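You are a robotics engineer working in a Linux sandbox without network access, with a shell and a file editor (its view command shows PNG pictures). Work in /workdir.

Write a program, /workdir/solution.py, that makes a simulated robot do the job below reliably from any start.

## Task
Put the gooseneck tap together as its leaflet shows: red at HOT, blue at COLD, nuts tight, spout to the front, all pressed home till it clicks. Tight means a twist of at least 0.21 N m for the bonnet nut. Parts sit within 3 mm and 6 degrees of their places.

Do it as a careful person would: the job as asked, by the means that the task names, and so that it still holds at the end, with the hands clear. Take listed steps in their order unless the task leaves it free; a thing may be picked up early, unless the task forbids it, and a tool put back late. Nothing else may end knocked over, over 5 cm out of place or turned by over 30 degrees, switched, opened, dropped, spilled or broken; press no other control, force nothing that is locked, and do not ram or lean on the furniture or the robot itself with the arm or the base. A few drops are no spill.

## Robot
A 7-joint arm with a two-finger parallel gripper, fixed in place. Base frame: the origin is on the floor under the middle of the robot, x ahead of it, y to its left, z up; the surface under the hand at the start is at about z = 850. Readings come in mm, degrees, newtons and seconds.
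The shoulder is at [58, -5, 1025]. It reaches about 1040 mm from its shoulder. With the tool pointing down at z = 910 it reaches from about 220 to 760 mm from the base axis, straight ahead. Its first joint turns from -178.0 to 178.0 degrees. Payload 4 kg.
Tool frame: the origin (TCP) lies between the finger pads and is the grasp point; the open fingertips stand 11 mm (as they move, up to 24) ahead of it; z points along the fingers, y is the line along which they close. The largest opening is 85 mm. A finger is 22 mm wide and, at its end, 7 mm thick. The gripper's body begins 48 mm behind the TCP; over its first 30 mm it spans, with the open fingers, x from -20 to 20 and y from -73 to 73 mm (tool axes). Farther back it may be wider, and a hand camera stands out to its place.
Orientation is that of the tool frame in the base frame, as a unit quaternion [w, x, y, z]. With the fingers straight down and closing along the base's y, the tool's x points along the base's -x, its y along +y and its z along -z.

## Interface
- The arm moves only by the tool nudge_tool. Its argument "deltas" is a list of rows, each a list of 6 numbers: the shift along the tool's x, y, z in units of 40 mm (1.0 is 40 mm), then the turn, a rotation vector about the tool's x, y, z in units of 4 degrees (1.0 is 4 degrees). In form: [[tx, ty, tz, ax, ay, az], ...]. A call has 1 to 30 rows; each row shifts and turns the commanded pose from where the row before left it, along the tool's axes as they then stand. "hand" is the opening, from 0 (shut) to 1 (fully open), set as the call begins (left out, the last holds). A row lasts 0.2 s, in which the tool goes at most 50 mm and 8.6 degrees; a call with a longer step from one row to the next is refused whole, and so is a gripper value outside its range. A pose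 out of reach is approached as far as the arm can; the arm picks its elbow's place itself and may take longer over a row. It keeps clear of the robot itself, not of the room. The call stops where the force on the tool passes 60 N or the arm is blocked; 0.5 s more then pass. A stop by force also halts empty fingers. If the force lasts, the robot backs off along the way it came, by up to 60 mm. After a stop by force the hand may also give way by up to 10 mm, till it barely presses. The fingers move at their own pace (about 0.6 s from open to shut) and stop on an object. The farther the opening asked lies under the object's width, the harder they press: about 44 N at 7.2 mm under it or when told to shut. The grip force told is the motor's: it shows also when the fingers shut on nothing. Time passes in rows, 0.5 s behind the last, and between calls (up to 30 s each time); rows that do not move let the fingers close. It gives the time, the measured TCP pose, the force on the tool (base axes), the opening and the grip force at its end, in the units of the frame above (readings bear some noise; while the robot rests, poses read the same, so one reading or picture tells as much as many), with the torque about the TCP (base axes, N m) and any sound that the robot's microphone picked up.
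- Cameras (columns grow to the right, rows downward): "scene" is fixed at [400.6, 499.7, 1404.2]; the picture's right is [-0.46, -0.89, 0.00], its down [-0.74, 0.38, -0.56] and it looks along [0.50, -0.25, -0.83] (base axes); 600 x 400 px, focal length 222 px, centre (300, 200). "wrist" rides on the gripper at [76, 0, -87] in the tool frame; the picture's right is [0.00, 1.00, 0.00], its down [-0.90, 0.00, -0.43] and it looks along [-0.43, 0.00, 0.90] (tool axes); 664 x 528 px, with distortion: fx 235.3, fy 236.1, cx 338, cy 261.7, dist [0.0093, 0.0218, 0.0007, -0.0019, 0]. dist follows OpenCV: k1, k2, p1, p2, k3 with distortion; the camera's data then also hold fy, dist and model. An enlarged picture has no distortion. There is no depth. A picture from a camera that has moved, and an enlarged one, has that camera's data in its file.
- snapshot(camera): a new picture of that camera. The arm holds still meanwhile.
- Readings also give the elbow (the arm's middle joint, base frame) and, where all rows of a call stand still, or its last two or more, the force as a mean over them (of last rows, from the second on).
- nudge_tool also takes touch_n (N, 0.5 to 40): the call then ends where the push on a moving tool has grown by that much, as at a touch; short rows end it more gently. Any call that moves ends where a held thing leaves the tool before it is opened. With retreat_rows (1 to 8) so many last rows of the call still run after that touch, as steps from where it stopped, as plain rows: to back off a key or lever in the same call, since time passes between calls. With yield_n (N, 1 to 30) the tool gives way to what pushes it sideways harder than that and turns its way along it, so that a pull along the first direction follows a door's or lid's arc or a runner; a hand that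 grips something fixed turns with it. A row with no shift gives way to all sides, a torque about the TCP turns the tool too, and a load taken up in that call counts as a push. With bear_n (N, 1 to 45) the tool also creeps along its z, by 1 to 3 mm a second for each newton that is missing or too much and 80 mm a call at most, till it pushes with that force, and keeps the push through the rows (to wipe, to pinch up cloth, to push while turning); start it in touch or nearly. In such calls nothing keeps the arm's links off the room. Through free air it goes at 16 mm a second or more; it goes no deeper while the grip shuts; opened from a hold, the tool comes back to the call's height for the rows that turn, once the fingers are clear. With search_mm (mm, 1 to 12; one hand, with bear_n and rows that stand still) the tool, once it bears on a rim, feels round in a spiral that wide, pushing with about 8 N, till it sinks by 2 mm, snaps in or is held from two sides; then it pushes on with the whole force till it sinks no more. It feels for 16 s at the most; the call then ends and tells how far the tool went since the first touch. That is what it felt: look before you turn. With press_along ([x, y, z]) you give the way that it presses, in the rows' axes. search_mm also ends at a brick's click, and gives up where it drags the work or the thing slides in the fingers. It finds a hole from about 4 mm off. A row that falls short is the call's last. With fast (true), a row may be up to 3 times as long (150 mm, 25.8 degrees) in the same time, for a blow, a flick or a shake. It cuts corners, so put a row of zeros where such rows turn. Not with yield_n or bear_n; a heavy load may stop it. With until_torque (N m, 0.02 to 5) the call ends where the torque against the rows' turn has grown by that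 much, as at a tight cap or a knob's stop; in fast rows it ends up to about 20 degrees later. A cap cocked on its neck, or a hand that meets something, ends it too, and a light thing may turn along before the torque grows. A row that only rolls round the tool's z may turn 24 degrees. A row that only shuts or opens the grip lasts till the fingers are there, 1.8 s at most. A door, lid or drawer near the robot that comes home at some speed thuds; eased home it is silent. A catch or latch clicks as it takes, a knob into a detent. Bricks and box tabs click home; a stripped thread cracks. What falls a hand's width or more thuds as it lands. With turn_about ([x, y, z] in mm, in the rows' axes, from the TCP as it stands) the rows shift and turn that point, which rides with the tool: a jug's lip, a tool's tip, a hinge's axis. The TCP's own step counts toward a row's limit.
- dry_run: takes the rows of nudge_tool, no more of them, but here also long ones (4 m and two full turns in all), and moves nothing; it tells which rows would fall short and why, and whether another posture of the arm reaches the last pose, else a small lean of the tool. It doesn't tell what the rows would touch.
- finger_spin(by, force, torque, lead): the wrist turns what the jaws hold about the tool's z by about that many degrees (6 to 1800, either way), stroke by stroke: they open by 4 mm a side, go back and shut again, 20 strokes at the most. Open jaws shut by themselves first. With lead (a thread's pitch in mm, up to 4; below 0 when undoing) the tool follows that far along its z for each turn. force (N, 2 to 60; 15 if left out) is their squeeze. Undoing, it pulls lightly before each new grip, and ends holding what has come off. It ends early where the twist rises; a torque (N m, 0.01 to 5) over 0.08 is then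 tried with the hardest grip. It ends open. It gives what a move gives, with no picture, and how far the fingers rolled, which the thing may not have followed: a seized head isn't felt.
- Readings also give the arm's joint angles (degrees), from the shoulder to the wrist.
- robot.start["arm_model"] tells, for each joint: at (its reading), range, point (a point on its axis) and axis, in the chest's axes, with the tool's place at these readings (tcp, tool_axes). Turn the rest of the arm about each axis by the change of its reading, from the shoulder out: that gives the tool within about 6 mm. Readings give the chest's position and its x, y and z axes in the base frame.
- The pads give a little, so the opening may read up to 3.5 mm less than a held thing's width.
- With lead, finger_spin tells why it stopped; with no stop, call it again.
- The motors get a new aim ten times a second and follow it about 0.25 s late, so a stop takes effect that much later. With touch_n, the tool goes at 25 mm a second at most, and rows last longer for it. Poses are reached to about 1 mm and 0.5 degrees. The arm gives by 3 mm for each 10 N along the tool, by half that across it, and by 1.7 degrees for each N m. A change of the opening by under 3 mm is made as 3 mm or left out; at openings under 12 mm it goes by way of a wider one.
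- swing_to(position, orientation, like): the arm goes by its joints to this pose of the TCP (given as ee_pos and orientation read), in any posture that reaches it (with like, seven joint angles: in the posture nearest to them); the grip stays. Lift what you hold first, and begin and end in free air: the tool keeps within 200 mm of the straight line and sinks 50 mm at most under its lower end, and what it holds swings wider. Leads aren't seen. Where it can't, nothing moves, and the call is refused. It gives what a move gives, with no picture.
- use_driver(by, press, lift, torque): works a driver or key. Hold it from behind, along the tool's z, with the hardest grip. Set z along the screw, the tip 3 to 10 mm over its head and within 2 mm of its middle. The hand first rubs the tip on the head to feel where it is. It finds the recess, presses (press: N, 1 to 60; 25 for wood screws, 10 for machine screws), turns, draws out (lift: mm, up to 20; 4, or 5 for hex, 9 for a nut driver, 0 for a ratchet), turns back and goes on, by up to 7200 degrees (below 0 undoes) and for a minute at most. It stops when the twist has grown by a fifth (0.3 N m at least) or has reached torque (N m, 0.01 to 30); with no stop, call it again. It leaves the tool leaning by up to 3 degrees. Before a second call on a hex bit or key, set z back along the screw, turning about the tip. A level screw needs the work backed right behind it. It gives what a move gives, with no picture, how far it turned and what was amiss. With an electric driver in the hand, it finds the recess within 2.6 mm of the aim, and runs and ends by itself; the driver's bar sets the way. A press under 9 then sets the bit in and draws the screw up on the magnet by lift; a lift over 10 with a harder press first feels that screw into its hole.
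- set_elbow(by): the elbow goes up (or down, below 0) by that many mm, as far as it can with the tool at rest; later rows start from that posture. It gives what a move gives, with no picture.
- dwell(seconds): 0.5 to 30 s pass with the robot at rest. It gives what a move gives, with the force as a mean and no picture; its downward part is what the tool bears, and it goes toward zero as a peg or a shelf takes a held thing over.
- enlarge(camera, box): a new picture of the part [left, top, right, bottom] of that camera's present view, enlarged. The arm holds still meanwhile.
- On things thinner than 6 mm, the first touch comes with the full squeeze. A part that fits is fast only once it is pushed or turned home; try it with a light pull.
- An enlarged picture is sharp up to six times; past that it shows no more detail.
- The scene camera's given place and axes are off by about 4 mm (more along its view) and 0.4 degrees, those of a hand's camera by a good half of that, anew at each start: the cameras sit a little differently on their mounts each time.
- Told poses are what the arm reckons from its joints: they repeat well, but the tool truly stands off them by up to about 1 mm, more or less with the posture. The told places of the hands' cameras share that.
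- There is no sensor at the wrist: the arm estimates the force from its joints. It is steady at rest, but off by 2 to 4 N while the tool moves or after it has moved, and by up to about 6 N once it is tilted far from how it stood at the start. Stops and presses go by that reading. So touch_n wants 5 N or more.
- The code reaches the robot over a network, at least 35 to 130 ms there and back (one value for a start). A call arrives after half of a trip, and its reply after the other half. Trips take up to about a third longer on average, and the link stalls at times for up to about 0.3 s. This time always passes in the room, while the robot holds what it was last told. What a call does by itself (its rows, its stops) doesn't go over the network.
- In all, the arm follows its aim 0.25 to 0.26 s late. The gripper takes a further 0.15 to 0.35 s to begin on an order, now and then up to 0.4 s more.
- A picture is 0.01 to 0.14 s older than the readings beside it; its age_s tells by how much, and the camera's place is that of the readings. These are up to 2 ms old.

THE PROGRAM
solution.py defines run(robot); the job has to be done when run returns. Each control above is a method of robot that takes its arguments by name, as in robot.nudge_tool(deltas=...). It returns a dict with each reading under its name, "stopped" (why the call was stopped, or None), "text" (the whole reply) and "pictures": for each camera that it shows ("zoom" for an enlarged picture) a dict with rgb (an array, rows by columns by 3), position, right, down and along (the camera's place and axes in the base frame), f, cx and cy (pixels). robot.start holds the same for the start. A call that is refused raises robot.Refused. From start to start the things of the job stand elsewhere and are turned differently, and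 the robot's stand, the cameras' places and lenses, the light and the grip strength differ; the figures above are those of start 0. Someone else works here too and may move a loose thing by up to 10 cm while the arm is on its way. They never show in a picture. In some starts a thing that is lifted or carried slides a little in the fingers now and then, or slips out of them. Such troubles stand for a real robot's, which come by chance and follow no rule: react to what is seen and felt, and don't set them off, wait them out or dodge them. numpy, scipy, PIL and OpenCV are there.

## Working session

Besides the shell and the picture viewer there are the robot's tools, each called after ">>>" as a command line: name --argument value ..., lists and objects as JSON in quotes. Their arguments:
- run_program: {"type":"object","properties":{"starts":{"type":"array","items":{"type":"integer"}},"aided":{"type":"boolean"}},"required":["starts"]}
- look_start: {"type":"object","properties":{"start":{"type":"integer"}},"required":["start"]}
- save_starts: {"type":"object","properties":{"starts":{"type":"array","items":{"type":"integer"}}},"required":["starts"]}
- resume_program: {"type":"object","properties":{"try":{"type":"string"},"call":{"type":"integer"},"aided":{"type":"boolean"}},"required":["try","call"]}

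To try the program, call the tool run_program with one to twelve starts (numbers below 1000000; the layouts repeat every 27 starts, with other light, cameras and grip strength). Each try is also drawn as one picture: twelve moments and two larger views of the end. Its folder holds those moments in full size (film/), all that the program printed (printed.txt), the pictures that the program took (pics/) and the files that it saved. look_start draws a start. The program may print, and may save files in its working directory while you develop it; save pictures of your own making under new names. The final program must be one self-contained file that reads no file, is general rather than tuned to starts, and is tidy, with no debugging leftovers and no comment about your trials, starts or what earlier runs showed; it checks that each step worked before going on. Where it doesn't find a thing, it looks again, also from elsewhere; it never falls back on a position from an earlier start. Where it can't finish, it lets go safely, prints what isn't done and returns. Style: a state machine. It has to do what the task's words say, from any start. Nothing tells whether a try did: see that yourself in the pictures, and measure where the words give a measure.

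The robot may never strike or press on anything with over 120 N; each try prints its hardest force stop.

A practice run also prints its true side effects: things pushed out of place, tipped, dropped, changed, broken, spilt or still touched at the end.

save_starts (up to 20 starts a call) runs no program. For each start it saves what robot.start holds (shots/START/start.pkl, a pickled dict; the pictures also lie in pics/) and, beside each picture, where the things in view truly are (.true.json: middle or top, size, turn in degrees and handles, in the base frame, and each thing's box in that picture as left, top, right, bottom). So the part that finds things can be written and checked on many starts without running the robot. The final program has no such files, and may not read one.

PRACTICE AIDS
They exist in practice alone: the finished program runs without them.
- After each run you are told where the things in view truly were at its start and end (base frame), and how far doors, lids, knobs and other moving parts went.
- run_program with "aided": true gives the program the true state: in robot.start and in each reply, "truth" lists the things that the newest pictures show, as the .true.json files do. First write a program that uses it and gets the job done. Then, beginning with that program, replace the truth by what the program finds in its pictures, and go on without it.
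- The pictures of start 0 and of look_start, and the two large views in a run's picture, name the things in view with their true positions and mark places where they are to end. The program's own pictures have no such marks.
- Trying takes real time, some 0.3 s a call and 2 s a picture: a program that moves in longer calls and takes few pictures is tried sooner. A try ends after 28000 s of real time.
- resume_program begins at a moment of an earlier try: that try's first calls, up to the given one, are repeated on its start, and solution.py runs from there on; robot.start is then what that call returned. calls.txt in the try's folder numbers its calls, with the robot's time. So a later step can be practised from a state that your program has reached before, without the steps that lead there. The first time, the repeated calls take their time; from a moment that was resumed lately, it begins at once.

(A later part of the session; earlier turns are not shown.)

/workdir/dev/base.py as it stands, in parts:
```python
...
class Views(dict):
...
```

```bash
cd /workdir; cat src/f_eye.py src/g_finder.py; cat dev/tail.py dev/off.py dev/mk.sh dev/ed.py dev/lg.sh
```

```text
# ---------------------------------------------------------------------------------------------
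# Looking with the hand camera
# ---------------------------------------------------------------------------------------------

class Eye:
    def __init__(self, arm, bench):
        self.arm, self.bench = arm, bench
        self.lens = arm.robot.start["pictures"]["wrist"]
        self.error = Pose()    # how the camera truly sits, relative to how it is told to sit
        self.offsets = []      # of the camera's told place from the tool's

    def take(self, point, radius):
        """An enlarged picture of a ball around the point, from where the hand is."""
        (height, width), f = self.lens["rgb"].shape[:2], self.lens["f"]
        q = (self.arm.tool @ MOUNT @ self.error).local(point)
        half = np.clip(radius * f * norm(q) / q[2] ** 2, height / 12, height / 2 - 2) * np.array([width / height, 1])
        centre = np.clip((self.lens["cx"], self.lens["cy"]) + f * q[:2] / q[2], half, (width, height) - half)
        box = np.round(np.r_[centre - half, centre + half]).astype(int).tolist()
        picture = self.arm.robot.enlarge(camera="wrist", box=box)["pictures"]["zoom"]
        told = told_pose(picture)
        self.offsets.append(told.p - (told @ MOUNT.inverse()).R @ MOUNT.p - self.arm.tool.p)
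        told = told.shifted(-np.median(self.offsets, 0))
        screens = [(hand_at(round(self.arm.opening)), self.arm.tool)]
        if self.bench.held:
            screens.append((self.bench.held.shape, self.arm.tool @ self.bench.grasp))
        return View(picture, told @ self.error, screens)

    def viewpoints(self, point, radius, distance, earlier, yaw, pitch):
        """Tool poses that see the ball from another side than the earlier views do, the handiest first."""
        slants, sides, scales = (g.ravel() for g in np.meshgrid((8, 20, 32, 44), np.arange(0, 360, 20), (1, 1.25, 1.6)))
        rays = level(sides) * np.sin(np.radians(slants))[:, None] + UP * np.cos(np.radians(slants))[:, None]
        cost = 2 * np.abs(slants - 26) + 300 * (scales - 1)
        for view in earlier:
            cost = cost + 25 * np.maximum(35 - np.degrees(np.arccos(rays @ unit(view.camera.p - point) * 0.9999)), 0)
        eyes, now, found = point + rays * distance * scales[:, None], self.arm.aim, []
        spread = np.degrees(np.arcsin(np.minimum(radius / distance / scales, 1)))
        for turn, lean in itertools.product(np.arange(-180, 180, 20), (0, -20, 20) if pitch is None else (pitch,)):
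            R = pointing_down(now.yaw + turn, lean)
            across, down = np.degrees(np.arctan2((-rays @ R @ MOUNT.R)[:, :2].T, -rays @ R @ MOUNT.axis))
            fits = (np.abs(across) + spread < 45) & (down - spread > -44) & (down + spread < 10)
            places = eyes - R @ MOUNT.p
            effort = 0.4 * norm(places - now.p) + 3 * abs(lean) + np.abs(across) + np.abs(down + 15)
            effort += 0.7 * abs(turn) if yaw is None else 10 * abs(wrap(now.yaw + turn - yaw))
            found += [(c, p, R) for c, p in zip((cost + effort)[fits], places[fits])]
        return (Pose(p, R) for _, p, R in sorted(found, key=lambda f: f[0]))

    def look(self, point, radius, distance=220, earlier=(), yaw=None, pitch=None):
        """Goes to where the ball around the point can be seen well, and takes its picture; None if it can't."""
        bench, kinematics = self.bench, self.arm.kinematics
        obstacles, tries = bench.obstacles(), 0
        screens = obstacles.points[(norm(obstacles.points - point) > radius) & (obstacles.points[:, 2] > point[2])] - point
        for tool in self.viewpoints(point, radius, distance, earlier, yaw, pitch):
            if bench.height(tool) < bench.ROOM or kinematics.margin(kinematics.posture(tool)) < 12:
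                continue
            if bench.clearance(tool, obstacles) < bench.ROOM:
                continue
            ray = unit(tool @ MOUNT.p - point)
            if (norm(screens - np.outer(screens @ ray, ray)) < min(0.4 * radius, 15)).sum() > 5:
                continue
            if bench.travel(tool):
                return self.take(point, radius)
            tries += 1
            if tries > 8:
                break
        return None

    def looks(self, point, radius, distance=220):
        """Two pictures of the ball, from different sides."""
        first = self.look(point, radius, distance)
        second = first and self.look(point, radius, distance, [first])
        if not second:
            raise Setback("there is no place to look from")
        return [first, second]

    def sweep(self, x, yaw):
        """Overlapping pictures of the whole bench, from high over the line at x."""
        views, R = [], pointing_down(yaw)
        for y in np.linspace(-330, 570, 8)[::1 if self.arm.tool.p[1] < 120 else -1]:
            place = np.array([x, y, TABLE_HEIGHT + 360]) - R @ MOUNT.p
            place[:2] *= min(1, 590 / norm(place[:2]))
            if self.bench.travel(Pose(place, R)):
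                views.append(self.take(np.array([x, y, TABLE_HEIGHT + 15]), 205))
        return views

    def calibrate(self, body):
        """Finds how the camera sits on its mount, from views of the tap body at several turns of the hand.
        Gives the body's fit in the worst of these views."""
        views, top, self.error = [], body.pose @ (0, 0, 55), Pose()
        for turn, pitch in ((45, 0), (135, 0), (180, -25), (225, 0), (270, 25), (315, 0)):
            view = self.look(top, 75, 230, views[-2:], heading(top) + turn, pitch)
            views += [view] if view else []
        if len(views) < 4:
            return 0
        told = [view.camera for view in views]
        poses = [refine(BODY, search(BODY, [body.pose], [view], 9, 1)[0][1], [view], (9, 9, 3, 0.3, 0.3, 3))
                 for view in views]
        x = np.r_[body.pose.p, body.pose.yaw, np.zeros(6)]

        def errors(x):
            body.pose, self.error = spun(x[3], x[:3]), Pose(x[4:7], rot(x[7:]))
            values = [[(x[2] - TABLE_HEIGHT) / 1.5], x[4:7] / 4, x[7:] / 0.5]
            for view, camera, (points, found, normals, weight) in zip(views, told, edges):
                view.camera = camera @ self.error
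                across = ((view.project(body.pose @ points) - found) * normals).sum(1)
                values.append(across * weight / view.pixels_per_mm(top) / 0.4)
            return np.concatenate(values)

        for reach in (0.8, 0.8, 0.6):
            edges = []
            for view, pose in zip(views, poses):
                points, tangents = view.visible_edges(BODY, pose)
                edges.append((points, *view.nearest_edges(pose @ points, tangents @ pose.R.T, reach * view.pixels_per_mm(top))))
            x = least_squares(errors, x, loss="soft_l1", f_scale=0.5).x
            errors(x)
            poses = [body.pose] * len(views)
        self.bench.table = body.pose.p[2]
        return min(quality(BODY, body.pose, [view]) for view in views)


# ---------------------------------------------------------------------------------------------
# Finding things
# ---------------------------------------------------------------------------------------------

class Finder:
    FOUND = 0.3     # the least score of a fit that is believed
    LIKELY = 0.2    # and of one in a poor view, or of one that is expected

    def __init__(self, bench, body):
        self.bench, self.body = bench, body

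    def screens(self, part):
        return [(t.shape, t.pose) for t in self.bench.standing(part)]

    def vacant(self, part, pose):
        """Whether neither another thing nor a known look-alike stands there."""
        gaps = self.bench.obstacles(part).tree.query(pose @ part.shape.surface, distance_upper_bound=3)[0]
        return (gaps < 3).mean() < 0.3 and all(norm(pose @ part.shape.middle - d) > 8 for d in part.decoys)

    def score(self, part, pose, views):
        others = self.screens(part)
        return quality(part.shape, pose, views, others) * min(1, paint_share(part.shape, pose, views, others))

    def fit(self, part, guess, views, radius, turns=(0,), rises=(0,)):
        """The best pose near the guess, as (score, pose). The part is taken to lean only where that fits better."""
        shape, middle, others = part.shape, guess @ part.shape.middle, self.screens(part)
        views = [v for v in views if v.inside(v.project(middle), 8)]
        views = sorted(views, key=lambda v: norm(v.camera.p - middle))[:4]
        guesses = [guess.turned(rot(UP * turn), middle).shifted(UP * rise) for turn in turns for rise in rises]
        start = search(shape, guesses, views, radius, max(1, radius / 8), others)[0][1]
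        lean = min((start.tilt - rest.tilt for rest in part.kind.rests), key=abs)
        flat = start.turned(rot(unit(np.cross(UP, start.axis)) * -lean), start @ shape.middle)
        if part.kind is BODY_KIND:
            trials = [(Pose(np.r_[flat.p[:2], self.bench.table], flat.R), (5, 5, 0.1, 0.02, 0.02, 10), 0)]
        elif part.stowed:
            trials = [(start, (5, 5, 1, 2, 2, 10), 0)]
        else:
            trials = [(flat, (5, 5, 3, 0.1, 0.1, 10), 0), (start, (5, 5, 3, 6, 6, 10), 0.04)]
        fits = []
        for pose, spread, handicap in trials:
            pose = refine(shape, pose, views, spread, others, (2, 1.5, 1, 0.6, 0.4))
            fits.append((self.score(part, pose, views) - handicap, pose))
        return max(fits, key=lambda f: f[0])

    def candidates(self, part, views, centre, half):
        """Where the part may be within a rectangle, as (score, pose), the likeliest first."""
        kind, size = part.kind, part.shape.radius
        step, turn = (4, 6) if size > 90 else (3, 10) if size > 50 else (2.5, 10) if size > 27 else (2.2, 20)
        floor = self.bench.table + (0 if kind is BODY_KIND else TRAY_FLOOR if part.stowed else TRAY_FLOOR / 2)
        rises = (0,) if kind is BODY_KIND or part.stowed else (-TRAY_FLOOR / 2, TRAY_FLOOR / 2)
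        ticks = [np.arange(c - h, c + h, step) for c, h in zip(centre, half)]
        places = np.stack(np.meshgrid(*ticks, [floor]), -1).reshape(-1, 3)
        if not part.upright and self.body.pose is not None and part is not self.body:
            x, y, _ = np.abs(self.body.pose.local(places)).T
            places[:, 2] = np.select([(x < 78) & (y < 26), (x < 95) & (y < 45)], self.bench.table + np.array([40, 28]), floor)
        guesses = [pose for rest in part.rests for pose in kind.headings(rest, turn)]
        found = []
        for guess in scan(part.shape, guesses, views, places, step, 4 if kind is BODY_KIND else 12):
            if self.vacant(part, guess):
                round_ = not kind.period and abs(guess.axis[2]) > 0.99
                turns = (0,) if round_ else (-turn / 2, 0, turn / 2) + (180,) * (kind is BODY_KIND)
                found.append(self.fit(part, guess, views, 3, turns, rises))
        return sorted(found, key=lambda f: -f[0])

    def find(self, parts, views, centre, half):
        """Gives parts of one kind the likeliest poses within a rectangle; tells whether there were enough."""
        found = self.candidates(parts[0], views, centre, half)
        note("find", parts[0].kind.name, [(round(s, 2), (p @ parts[0].shape.middle).round(), round(p.tilt)) for s, p in found[:3]])  #dev
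        for part in parts:
            part.pose = next((pose for score, pose in found if score > self.LIKELY and self.vacant(part, pose)), None)
        return parts[-1].pose is not None

    def confirm(self, part, views):
        """Fits the part where it is thought to be, in close views; tells whether it is there."""
        kind = part.kind
        score, pose = self.fit(part, part.pose, views, 8, (-8, -4, 0, 4, 8) if kind.period else (0,))
        if kind is not BODY_KIND and not part.stowed:
            if score < 0.55 or kind.shape.radius < 15:
                rivals = self.candidates(part, views, pose @ part.shape.middle, (16, 16))
                score, pose = max([(score, pose)] + rivals, key=lambda f: f[0])
            if kind.period == 180:
                rolled = [pose @ spun(roll) for roll in np.arange(0, 180, 7.5)]
                score, pose = self.fit(part, search(part.shape, rolled, views, 0.5, 0.5, self.screens(part))[0][1], views, 1)
        note("confirm", kind.name, round(score, 2), (pose @ part.shape.middle).round(1), round(pose.yaw, 1), round(pose.tilt, 1), true_place(kind.name, pose @ part.shape.middle))  #dev
        if score > self.FOUND:
            part.pose = pose
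        return score > self.FOUND

    def find_leaflet(self, views):
        guesses = [spun(yaw, (700, 120, TABLE_HEIGHT)) for yaw in range(-12, 13, 4)]
        pose = search(LEAFLET, guesses, views, 260, 5)[0][1]
        return refine(LEAFLET, pose, views, (20, 20, 1, 0.3, 0.3, 3), reaches=(8, 5, 3))

    def in_hand(self, view):
        """Fits the held part between the fingers; gives its score. The part is taken to have slid,
        or even to have swung, only where that fits clearly better."""
        bench, tool = self.bench, self.bench.arm.tool
        shape, others, expected = bench.held.shape, self.screens(bench.held), tool @ bench.grasp
        shifts, pivot = disc(10, 1)[:, [0, 2, 1]] @ tool.R.T, expected @ (UP * np.mean(bench.held.kind.grip))
        swings = itertools.product((0, -3, 3, -6, 6), (0, -5, 5, -10, 10, -16, 16), (0,))
        guesses = [expected.turned(rot(tool.R @ swing), pivot) for swing in swings]
        scores = np.array([match(shape, guess, [view], shifts, 0.5, others, 150) for guess in guesses])
        scores -= 0.004 * norm(shifts)
        swing, shift = np.unravel_index(scores.argmax(), scores.shape)
        trials = [(expected, (0.3, 0.1, 0.3, 0.1, 0.2, 1), 0),
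                  (expected.shifted(shifts[scores[0].argmax()]), (2, 0.1, 4, 0.1, 0.3, 4), 0.07),
                  (guesses[swing].shifted(shifts[shift]), (2, 0.6, 4, 3, 8, 5), 0.15)]
        fits = []
        for pose, spread, handicap in trials:
            pose = refine(shape, pose, [view], spread, others, (1, 0.6, 0.4), expected, tool.R)
            fits.append((quality(shape, pose, [view], others) - handicap, pose))
        note("in hand", [(round(s, 2), (tool.R.T @ (p.p - expected.p)).round(1), (tool.R.T @ rotvec(p.R @ expected.R.T)).round(1)) for s, p in fits])  #dev
        score, pose = max(fits, key=lambda f: f[0])
        bench.grasp = tool.inverse() @ pose
        return score

    def in_seat(self, part, seat, views):
        """Fits the part in its seat, at any height at which it may have stuck; gives (score, pose)."""
        kind, others, top = part.kind, self.screens(part), part.shape.surface[:, 2].max()
        shifts = np.vstack([disc(kind.play, 1) + UP * rise for rise in range(-1, kind.entry + 3)])
        guesses = [seat @ pose for pose in kind.headings(Pose(), 6 if kind.period < 360 else 360)]
        scores = np.array([match(part.shape, guess, views, shifts, 0.5, others, 200) for guess in guesses])
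        turn, best = np.unravel_index(scores.argmax(), scores.shape)
        x, y, rise = shifts[best]
        pose = guesses[turn].shifted(UP * rise).turned(rotation_onto(UP, np.array([x, y, top])))
        pose = refine(part.shape, pose, views, (0.5, 0.5, 3, 1, 1, 5), others)
        return self.score(part, pose, views), pose


# ---- development only: logging ----
import os, pickle, time, json, traceback, re
np.set_printoptions(precision=2, suppress=True, linewidth=250)
_LOG = open('log.txt', 'a')
_VIEWS = []
_ROBOT = [None]
_T0 = time.time()
def note(*a, loud=False):
    line = re.sub(r'np\.float\d+\(([^)]*)\)', r'\1', ' '.join(map(str, a))).replace('array', '')
    line = re.sub(r'\s+', ' ', line).replace('[ ', '[').replace(' ]', ']').replace(' ,', ',')
    print(f"[{getattr(_ROBOT[0], '_n', 0) - 1} {time.time() - _T0:.0f}s]", line, file=_LOG, flush=True)
    if loud: print(line[:150])
log = note
_STD = ('time_s', 'ee_pos', 'orientation', 'contact_force', 'moment', 'gripper_width', 'finger_force', 'joint angles', 'elbow', 'chest position', 'chest axes', "joints allow a turn about the tool's z of")
def _call(self, control, **kw):
    _ROBOT[0] = self.robot
    o = getattr(self.robot, control)(**kw)
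    self.read(o); self.aim = self.tool
    extra = [l for l in o['text'].split('\n') if l.split(':')[0] not in _STD and l.strip()]
    k = {a: (len(b) if a == 'deltas' else np.round(b, 2).tolist()) for a, b in kw.items() if a not in ('press_along', 'like', 'orientation')}
    note('.', control[:6], str(k).replace("'", ""), f"p={self.tool.p} yaw={self.tool.yaw:.0f} tilt={180 - self.tool.tilt:.1f} F={self.force} M={self.moment} w={self.opening}/{o['finger_force']} q={self.joints.round().astype(int)}", (o['stopped'] or '')[:60], [l[:150] for l in extra if not l.startswith(('stopped', 'mean force'))] or '')
Arm.call = _call
_take = Eye.take
def _take2(self, point, radius):
    _ROBOT[0] = self.arm.robot
    v = _take(self, point, radius)
    v.n = self.arm.robot._n - 1
    _VIEWS.append(dict(n=v.n, f=v.f, c=v.centre, camera=(v.camera.p, v.camera.R), tool=(self.arm.tool.p, self.arm.tool.R), w=self.arm.opening, point=point, radius=radius))
    pickle.dump(_VIEWS, open('views.pkl', 'wb'))
    note('. picture', np.round(point), round(radius), 'from', np.round(v.camera.p))
    return v
Eye.take = _take2
START = int(os.getcwd().split('start')[-1].split('_')[0]) if 'start' in os.getcwd() else -1
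def truth(name):
    th = {}
    for cam in ('scene', 'wrist'):
        for t in json.load(open(f'/workdir/shots/{START % 27}/pics/000_{cam}.true.json'))['things']:
            if name in t['name']: th[tuple(t['centre'])] = t
    return list(th.values())
def true_place(name, p):
    t = min(truth(name), key=lambda t: norm(p - t['centre']), default=None)
    return t and f"| truth off {(p - t['centre']).round(1)} yaw {t['yaw']} tilt {t['tilt']}"

def _state(job):
    P = lambda p: None if p is None else (p.p, p.R)
    return dict(error=P(job.eye.error), offsets=job.eye.offsets, table=job.bench.table, headroom=job.bench.headroom, leaflet=P(job.leaflet.pose), body=P(job.body.pose),
                loose=[(p.kind.name, P(p.pose)) for p in job.loose], mounted=[P(m.frame) for m in job.mounted], spots=job.spots,
                holders=[(t.shape is ROD_KIND.holder, P(t.pose)) for t in job.bench.things if t.shape in (ROD_KIND.holder, SPOUT_KIND.holder)], lens={k: v for k, v in job.eye.lens.items()}, model=job.robot.start['arm_model'])
def _restore(job, s):
    P = lambda p: None if p is None else Pose(*p)
    job.eye.error, job.eye.offsets, job.bench.table, job.bench.headroom, job.leaflet.pose, job.body.pose, job.spots = P(s['error']), s['offsets'], s['table'], s['headroom'], P(s['leaflet']), P(s['body']), s['spots']
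    kinds = {k.name: k for k, _ in STEPS}
    job.loose = [Part(kinds[n]) for n, _ in s['loose']]
    for p, (_, q) in zip(job.loose, s['loose']): p.pose = P(q)
    job.mounted = [Placed(k.shape, P(q)) for (k, _), q in zip(STEPS, s['mounted'])]
    job.body.shape = Shape(BODY.solids + job.mounted, BODY.lines)
    job.bench.things = [job.leaflet, job.body] + job.loose + [Thing((ROD_KIND if r else SPOUT_KIND).holder, P(q)) for r, q in s['holders']]
    job.sweeps = 1
_next = Job.next
def _next2(self):
    n = self.robot._n - 1
    pickle.dump(_state(self), open(f'state_{len(self.mounted)}.pkl', 'wb'))
    note('#### step', len(self.mounted), 'after call', n)
    return _next(self)
Job.next = _next2
def run(robot):
    try:
        if RESUME:
            s = pickle.load(open(RESUME, 'rb'))
            robot.start.setdefault('arm_model', s['model']); robot.start['pictures'] = dict(wrist=s['lens'])
            job = Job(robot); _restore(job, s); job.survey = lambda: State.NEXT
        else:
            job = Job(robot)
        job.run()
        note('finished')
    except Exception:
        note(traceback.format_exc()); print(traceback.format_exc())
"""offline job from a saved state"""
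from base import *
import types
src=open('/workdir/dev/tail.py').read()
exec(src[src.index('def _state(job)'):src.index('_next = Job.next')])
def offline(run,step):
    d=rundir(run); s=pickle.load(open(f'{d}/state_{step}.pkl','rb')); st=int(d.split('start')[-1].split('_')[0])
    start=pickle.load(open(f'/workdir/shots/{st%27}/start.pkl','rb')); start['arm_model']=s['model']; start.setdefault('stopped',None); start.setdefault('text','')
    job=Job(types.SimpleNamespace(start=start,Refused=KeyError)); _restore(job,s); job.next(); return job
def place_arm(job,q,w):
    a=job.arm; a.joints=np.array(q,float); a.tool=a.aim=a.kinematics.forward(a.joints)[0]; a.opening=w
#!/bin/bash
# mk.sh [RUN STEP]: development build (resuming at that step of that run); mk.sh final: the plain program
cd /workdir
if [ "$1" = final ]; then cat src/[a-y]_*.py | grep -v '#dev$' > solution.py
else cat src/[a-y]_*.py dev/tail.py > solution.py
  if [ -n "$1" ]; then echo "RESUME='/workdir/runs/$1/state_$2.pkl'" >> solution.py; grep "#### step $2 " runs/$1/log.txt; else echo "RESUME=None" >> solution.py; fi
fi
python3 -m py_compile solution.py && wc -l solution.py
import glob
def rep(old,new,count=1):
    hits=[f for f in glob.glob('/workdir/src/*.py') if old in open(f).read()]
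    assert len(hits)==1,(old,hits)
    s=open(hits[0]).read(); assert s.count(old)==count,(old,s.count(old))
    open(hits[0],'w').write(s.replace(old,new))
#!/bin/bash
d=$(ls -d /workdir/runs/$1* | tail -1)
grep -vE '^\[[^]]*\] \. ' $d/log.txt | cut -c1-${2:-200}
```

```bash
cd /workdir; cat dev/base.py dev/show.py; ls dev; ls; ls tries 2>/dev/null | tail -30
```

```text
import pickle,sys,glob,json,time
for f in sorted(glob.glob('/workdir/src/[a-y]_*.py')): exec(compile(open(f).read(),f,'exec'))
np.set_printoptions(precision=2,suppress=True,linewidth=170)
def draw(v,items,scale=2,crop=True,m=25,others=(),txt=''):
    im=cv2.resize(np.ascontiguousarray(v.rgb[...,::-1]),None,fx=scale,fy=scale,interpolation=cv2.INTER_CUBIC); A=[]
    for sh,pose in items:
        U=(v.project(pose@v.visible_edges(sh,pose,others)[0])+.5)*scale-.5; A.append(U)
        for u in U: cv2.circle(im,(int(u[0]*16),int(u[1]*16)),int(4*scale+8),(0,255,0),-1,cv2.LINE_AA,4)
    U=np.vstack(A) if A else []
    if crop and len(U):
        lo=np.maximum(U.min(0)-m,0).astype(int); hi=(U.max(0)+m).astype(int); im=im[lo[1]:hi[1],lo[0]:hi[0]].copy()
    return im
def sheet(ims,cols,out,size=None,txt=None):
    if size: ims=[cv2.resize(i,None,fx=size/max(i.shape[:2]),fy=size/max(i.shape[:2]),interpolation=cv2.INTER_AREA) if i.size else np.zeros((9,9,3),np.uint8) for i in ims]
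    h=max(i.shape[0] for i in ims); w=max(i.shape[1] for i in ims); M=np.zeros(((len(ims)+cols-1)//cols*h,cols*w,3),np.uint8)
    for k,i in enumerate(ims):
        M[k//cols*h:k//cols*h+i.shape[0],k%cols*w:k%cols*w+i.shape[1]]=i
        if txt: cv2.putText(M,str(txt[k]),(k%cols*w+3,k//cols*h+14),0,.45,(0,255,255),1)
    cv2.imwrite(out,M)
def loadpic(run,n):
    d=json.load(open(f'/workdir/runs/{run}/pics/{n:03d}_zoom.json')); d['rgb']=cv2.imread(f'/workdir/runs/{run}/pics/{n:03d}_zoom.png')[...,::-1].copy(); return d
def mkview(pic,mount,off,w=85):
    told=Pose(np.array(pic['position'])-off,np.array([pic['right'],pic['down'],pic['along']]).T)
    return View(pic,told@Pose(mount[:3],rot(mount[3:])),told@MOUNT.inverse(),w)
def truth(start,name):
    th={}
    for cam in ('scene','wrist'):
        for t in json.load(open(f'/workdir/shots/{start%27}/pics/000_{cam}.true.json'))['things']:
            if name in t['name']: th[tuple(t['centre'])]=t
    return list(th.values())
def rundir(run):
    return run if run.startswith('/') else sorted(glob.glob(f'/workdir/runs/{run}*'))[-1]
class Views(dict):
    def __init__(s,run):
        d=rundir(run); s.info={}; V=pickle.load(open(d+'/views.pkl','rb'))
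        files=sorted(glob.glob(d+'/pics/*_zoom.png'),key=lambda f:int(f.split('/')[-1].split('_')[0]))
        files=files[-len(V):]
        for v,f in zip(V,files): s.info[v['n']]=(v,f)
    def __missing__(s,n):
        v,f=s.info[n]; s[n]=View(dict(rgb=cv2.imread(f)[...,::-1].copy(),f=v['f'],cx=v['c'][0],cy=v['c'][1]),Pose(*v['camera']),[(hand_at(round(v['w'])),Pose(*v['tool']))]); s[n].tool=Pose(*v['tool']); s[n].point=v['point']; return s[n]
def alltruth(start):
    th={}
    for cam in ('scene','wrist'):
        for t in json.load(open(f'/workdir/shots/{start%27}/pics/000_{cam}.true.json'))['things']: th[(t['name'],tuple(t['centre']))]=t
    return list(th.values())
def survey_views(start,calibrated=True):
    d=f'/workdir/runs/013_start{start}'; V=Views(d); vs=[V[n] for n in sorted(V.info)[:8]]
    import os
    if calibrated and os.path.exists(d+'/cal.pkl'):
        c=pickle.load(open(d+'/cal.pkl','rb'))
        for v in vs: v.camera=v.camera@Pose(c['p'],c['R'])
        return vs,Pose(*c['body'])
    t=truth(start,'tap body')[0]
    return vs,spun(t['yaw'],np.r_[t['centre'][:2],850])
def note(*a,**k): print(*a)
def true_place(*a): return ''
from base import *
V=Views(sys.argv[1]); ns=[int(a) for a in sys.argv[2:]]
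sheet([V[n].rgb[...,::-1] for n in ns],min(len(ns),4 if len(ns)>9 else 3),'/workdir/dev/m1.png',400 if len(ns)>9 else 500,txt=ns)
__pycache__
arm0.py
b1.py
base.py
cal1.py
cal2.py
cal3.py
cal4.py
cal5.py
col.py
ed.py
f1.py
f2.py
f3.py
h1.py
h2.py
h3.py
h4.py
ih.py
ih2.py
lg.sh
lib.py
m1.png
m2.png
m3.png
m4.png
meas.py
meas2.py
mech1.py
mech2.py
mech3.py
mech4.py
mechlib.py
mk.sh
mont.py
mounts.pkl
o1.py
o1.txt
o2.txt
off.py
r1.py
show.py
surv1.py
t1.py
t2.py
t3.py
t4.py
tail.py
tune.py
tune_bell.png
tune_handle.png
tune_rod.png
tune_spout.png
vis0.py
__pycache__
dev
pics
runs
shots
solution.py
src
start0
```

View /workdir/start0/pics/000_wrist.png

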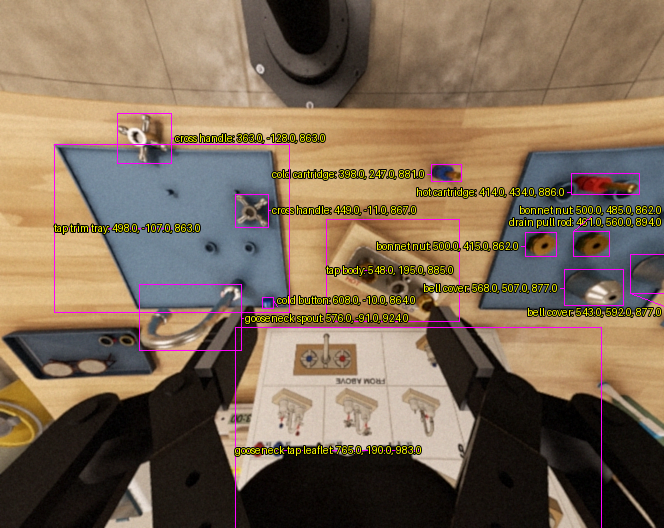

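```bash
cd /workdir/dev; ls ../runs | tr '\n' ' '; python3 show.py 018_start26 $(python3 -c "
from base import *
V=Views('018_start26'); print(*sorted(V.info)[:8])")
```

```text
003_start0 004_start0 005_start0 006_start0 006_start10 006_start5 006_start7 007_start0 008_start0 009_start0 010_start0 011_start0 012_start0 013_start10 013_start14 013_start18 013_start2 013_start20 013_start22 013_start23 013_start26 013_start6 013_start9 014_start0 014_start22 015_start22 016_start22 017_start22 018_start0 018_start14 018_start23 018_start26 
```

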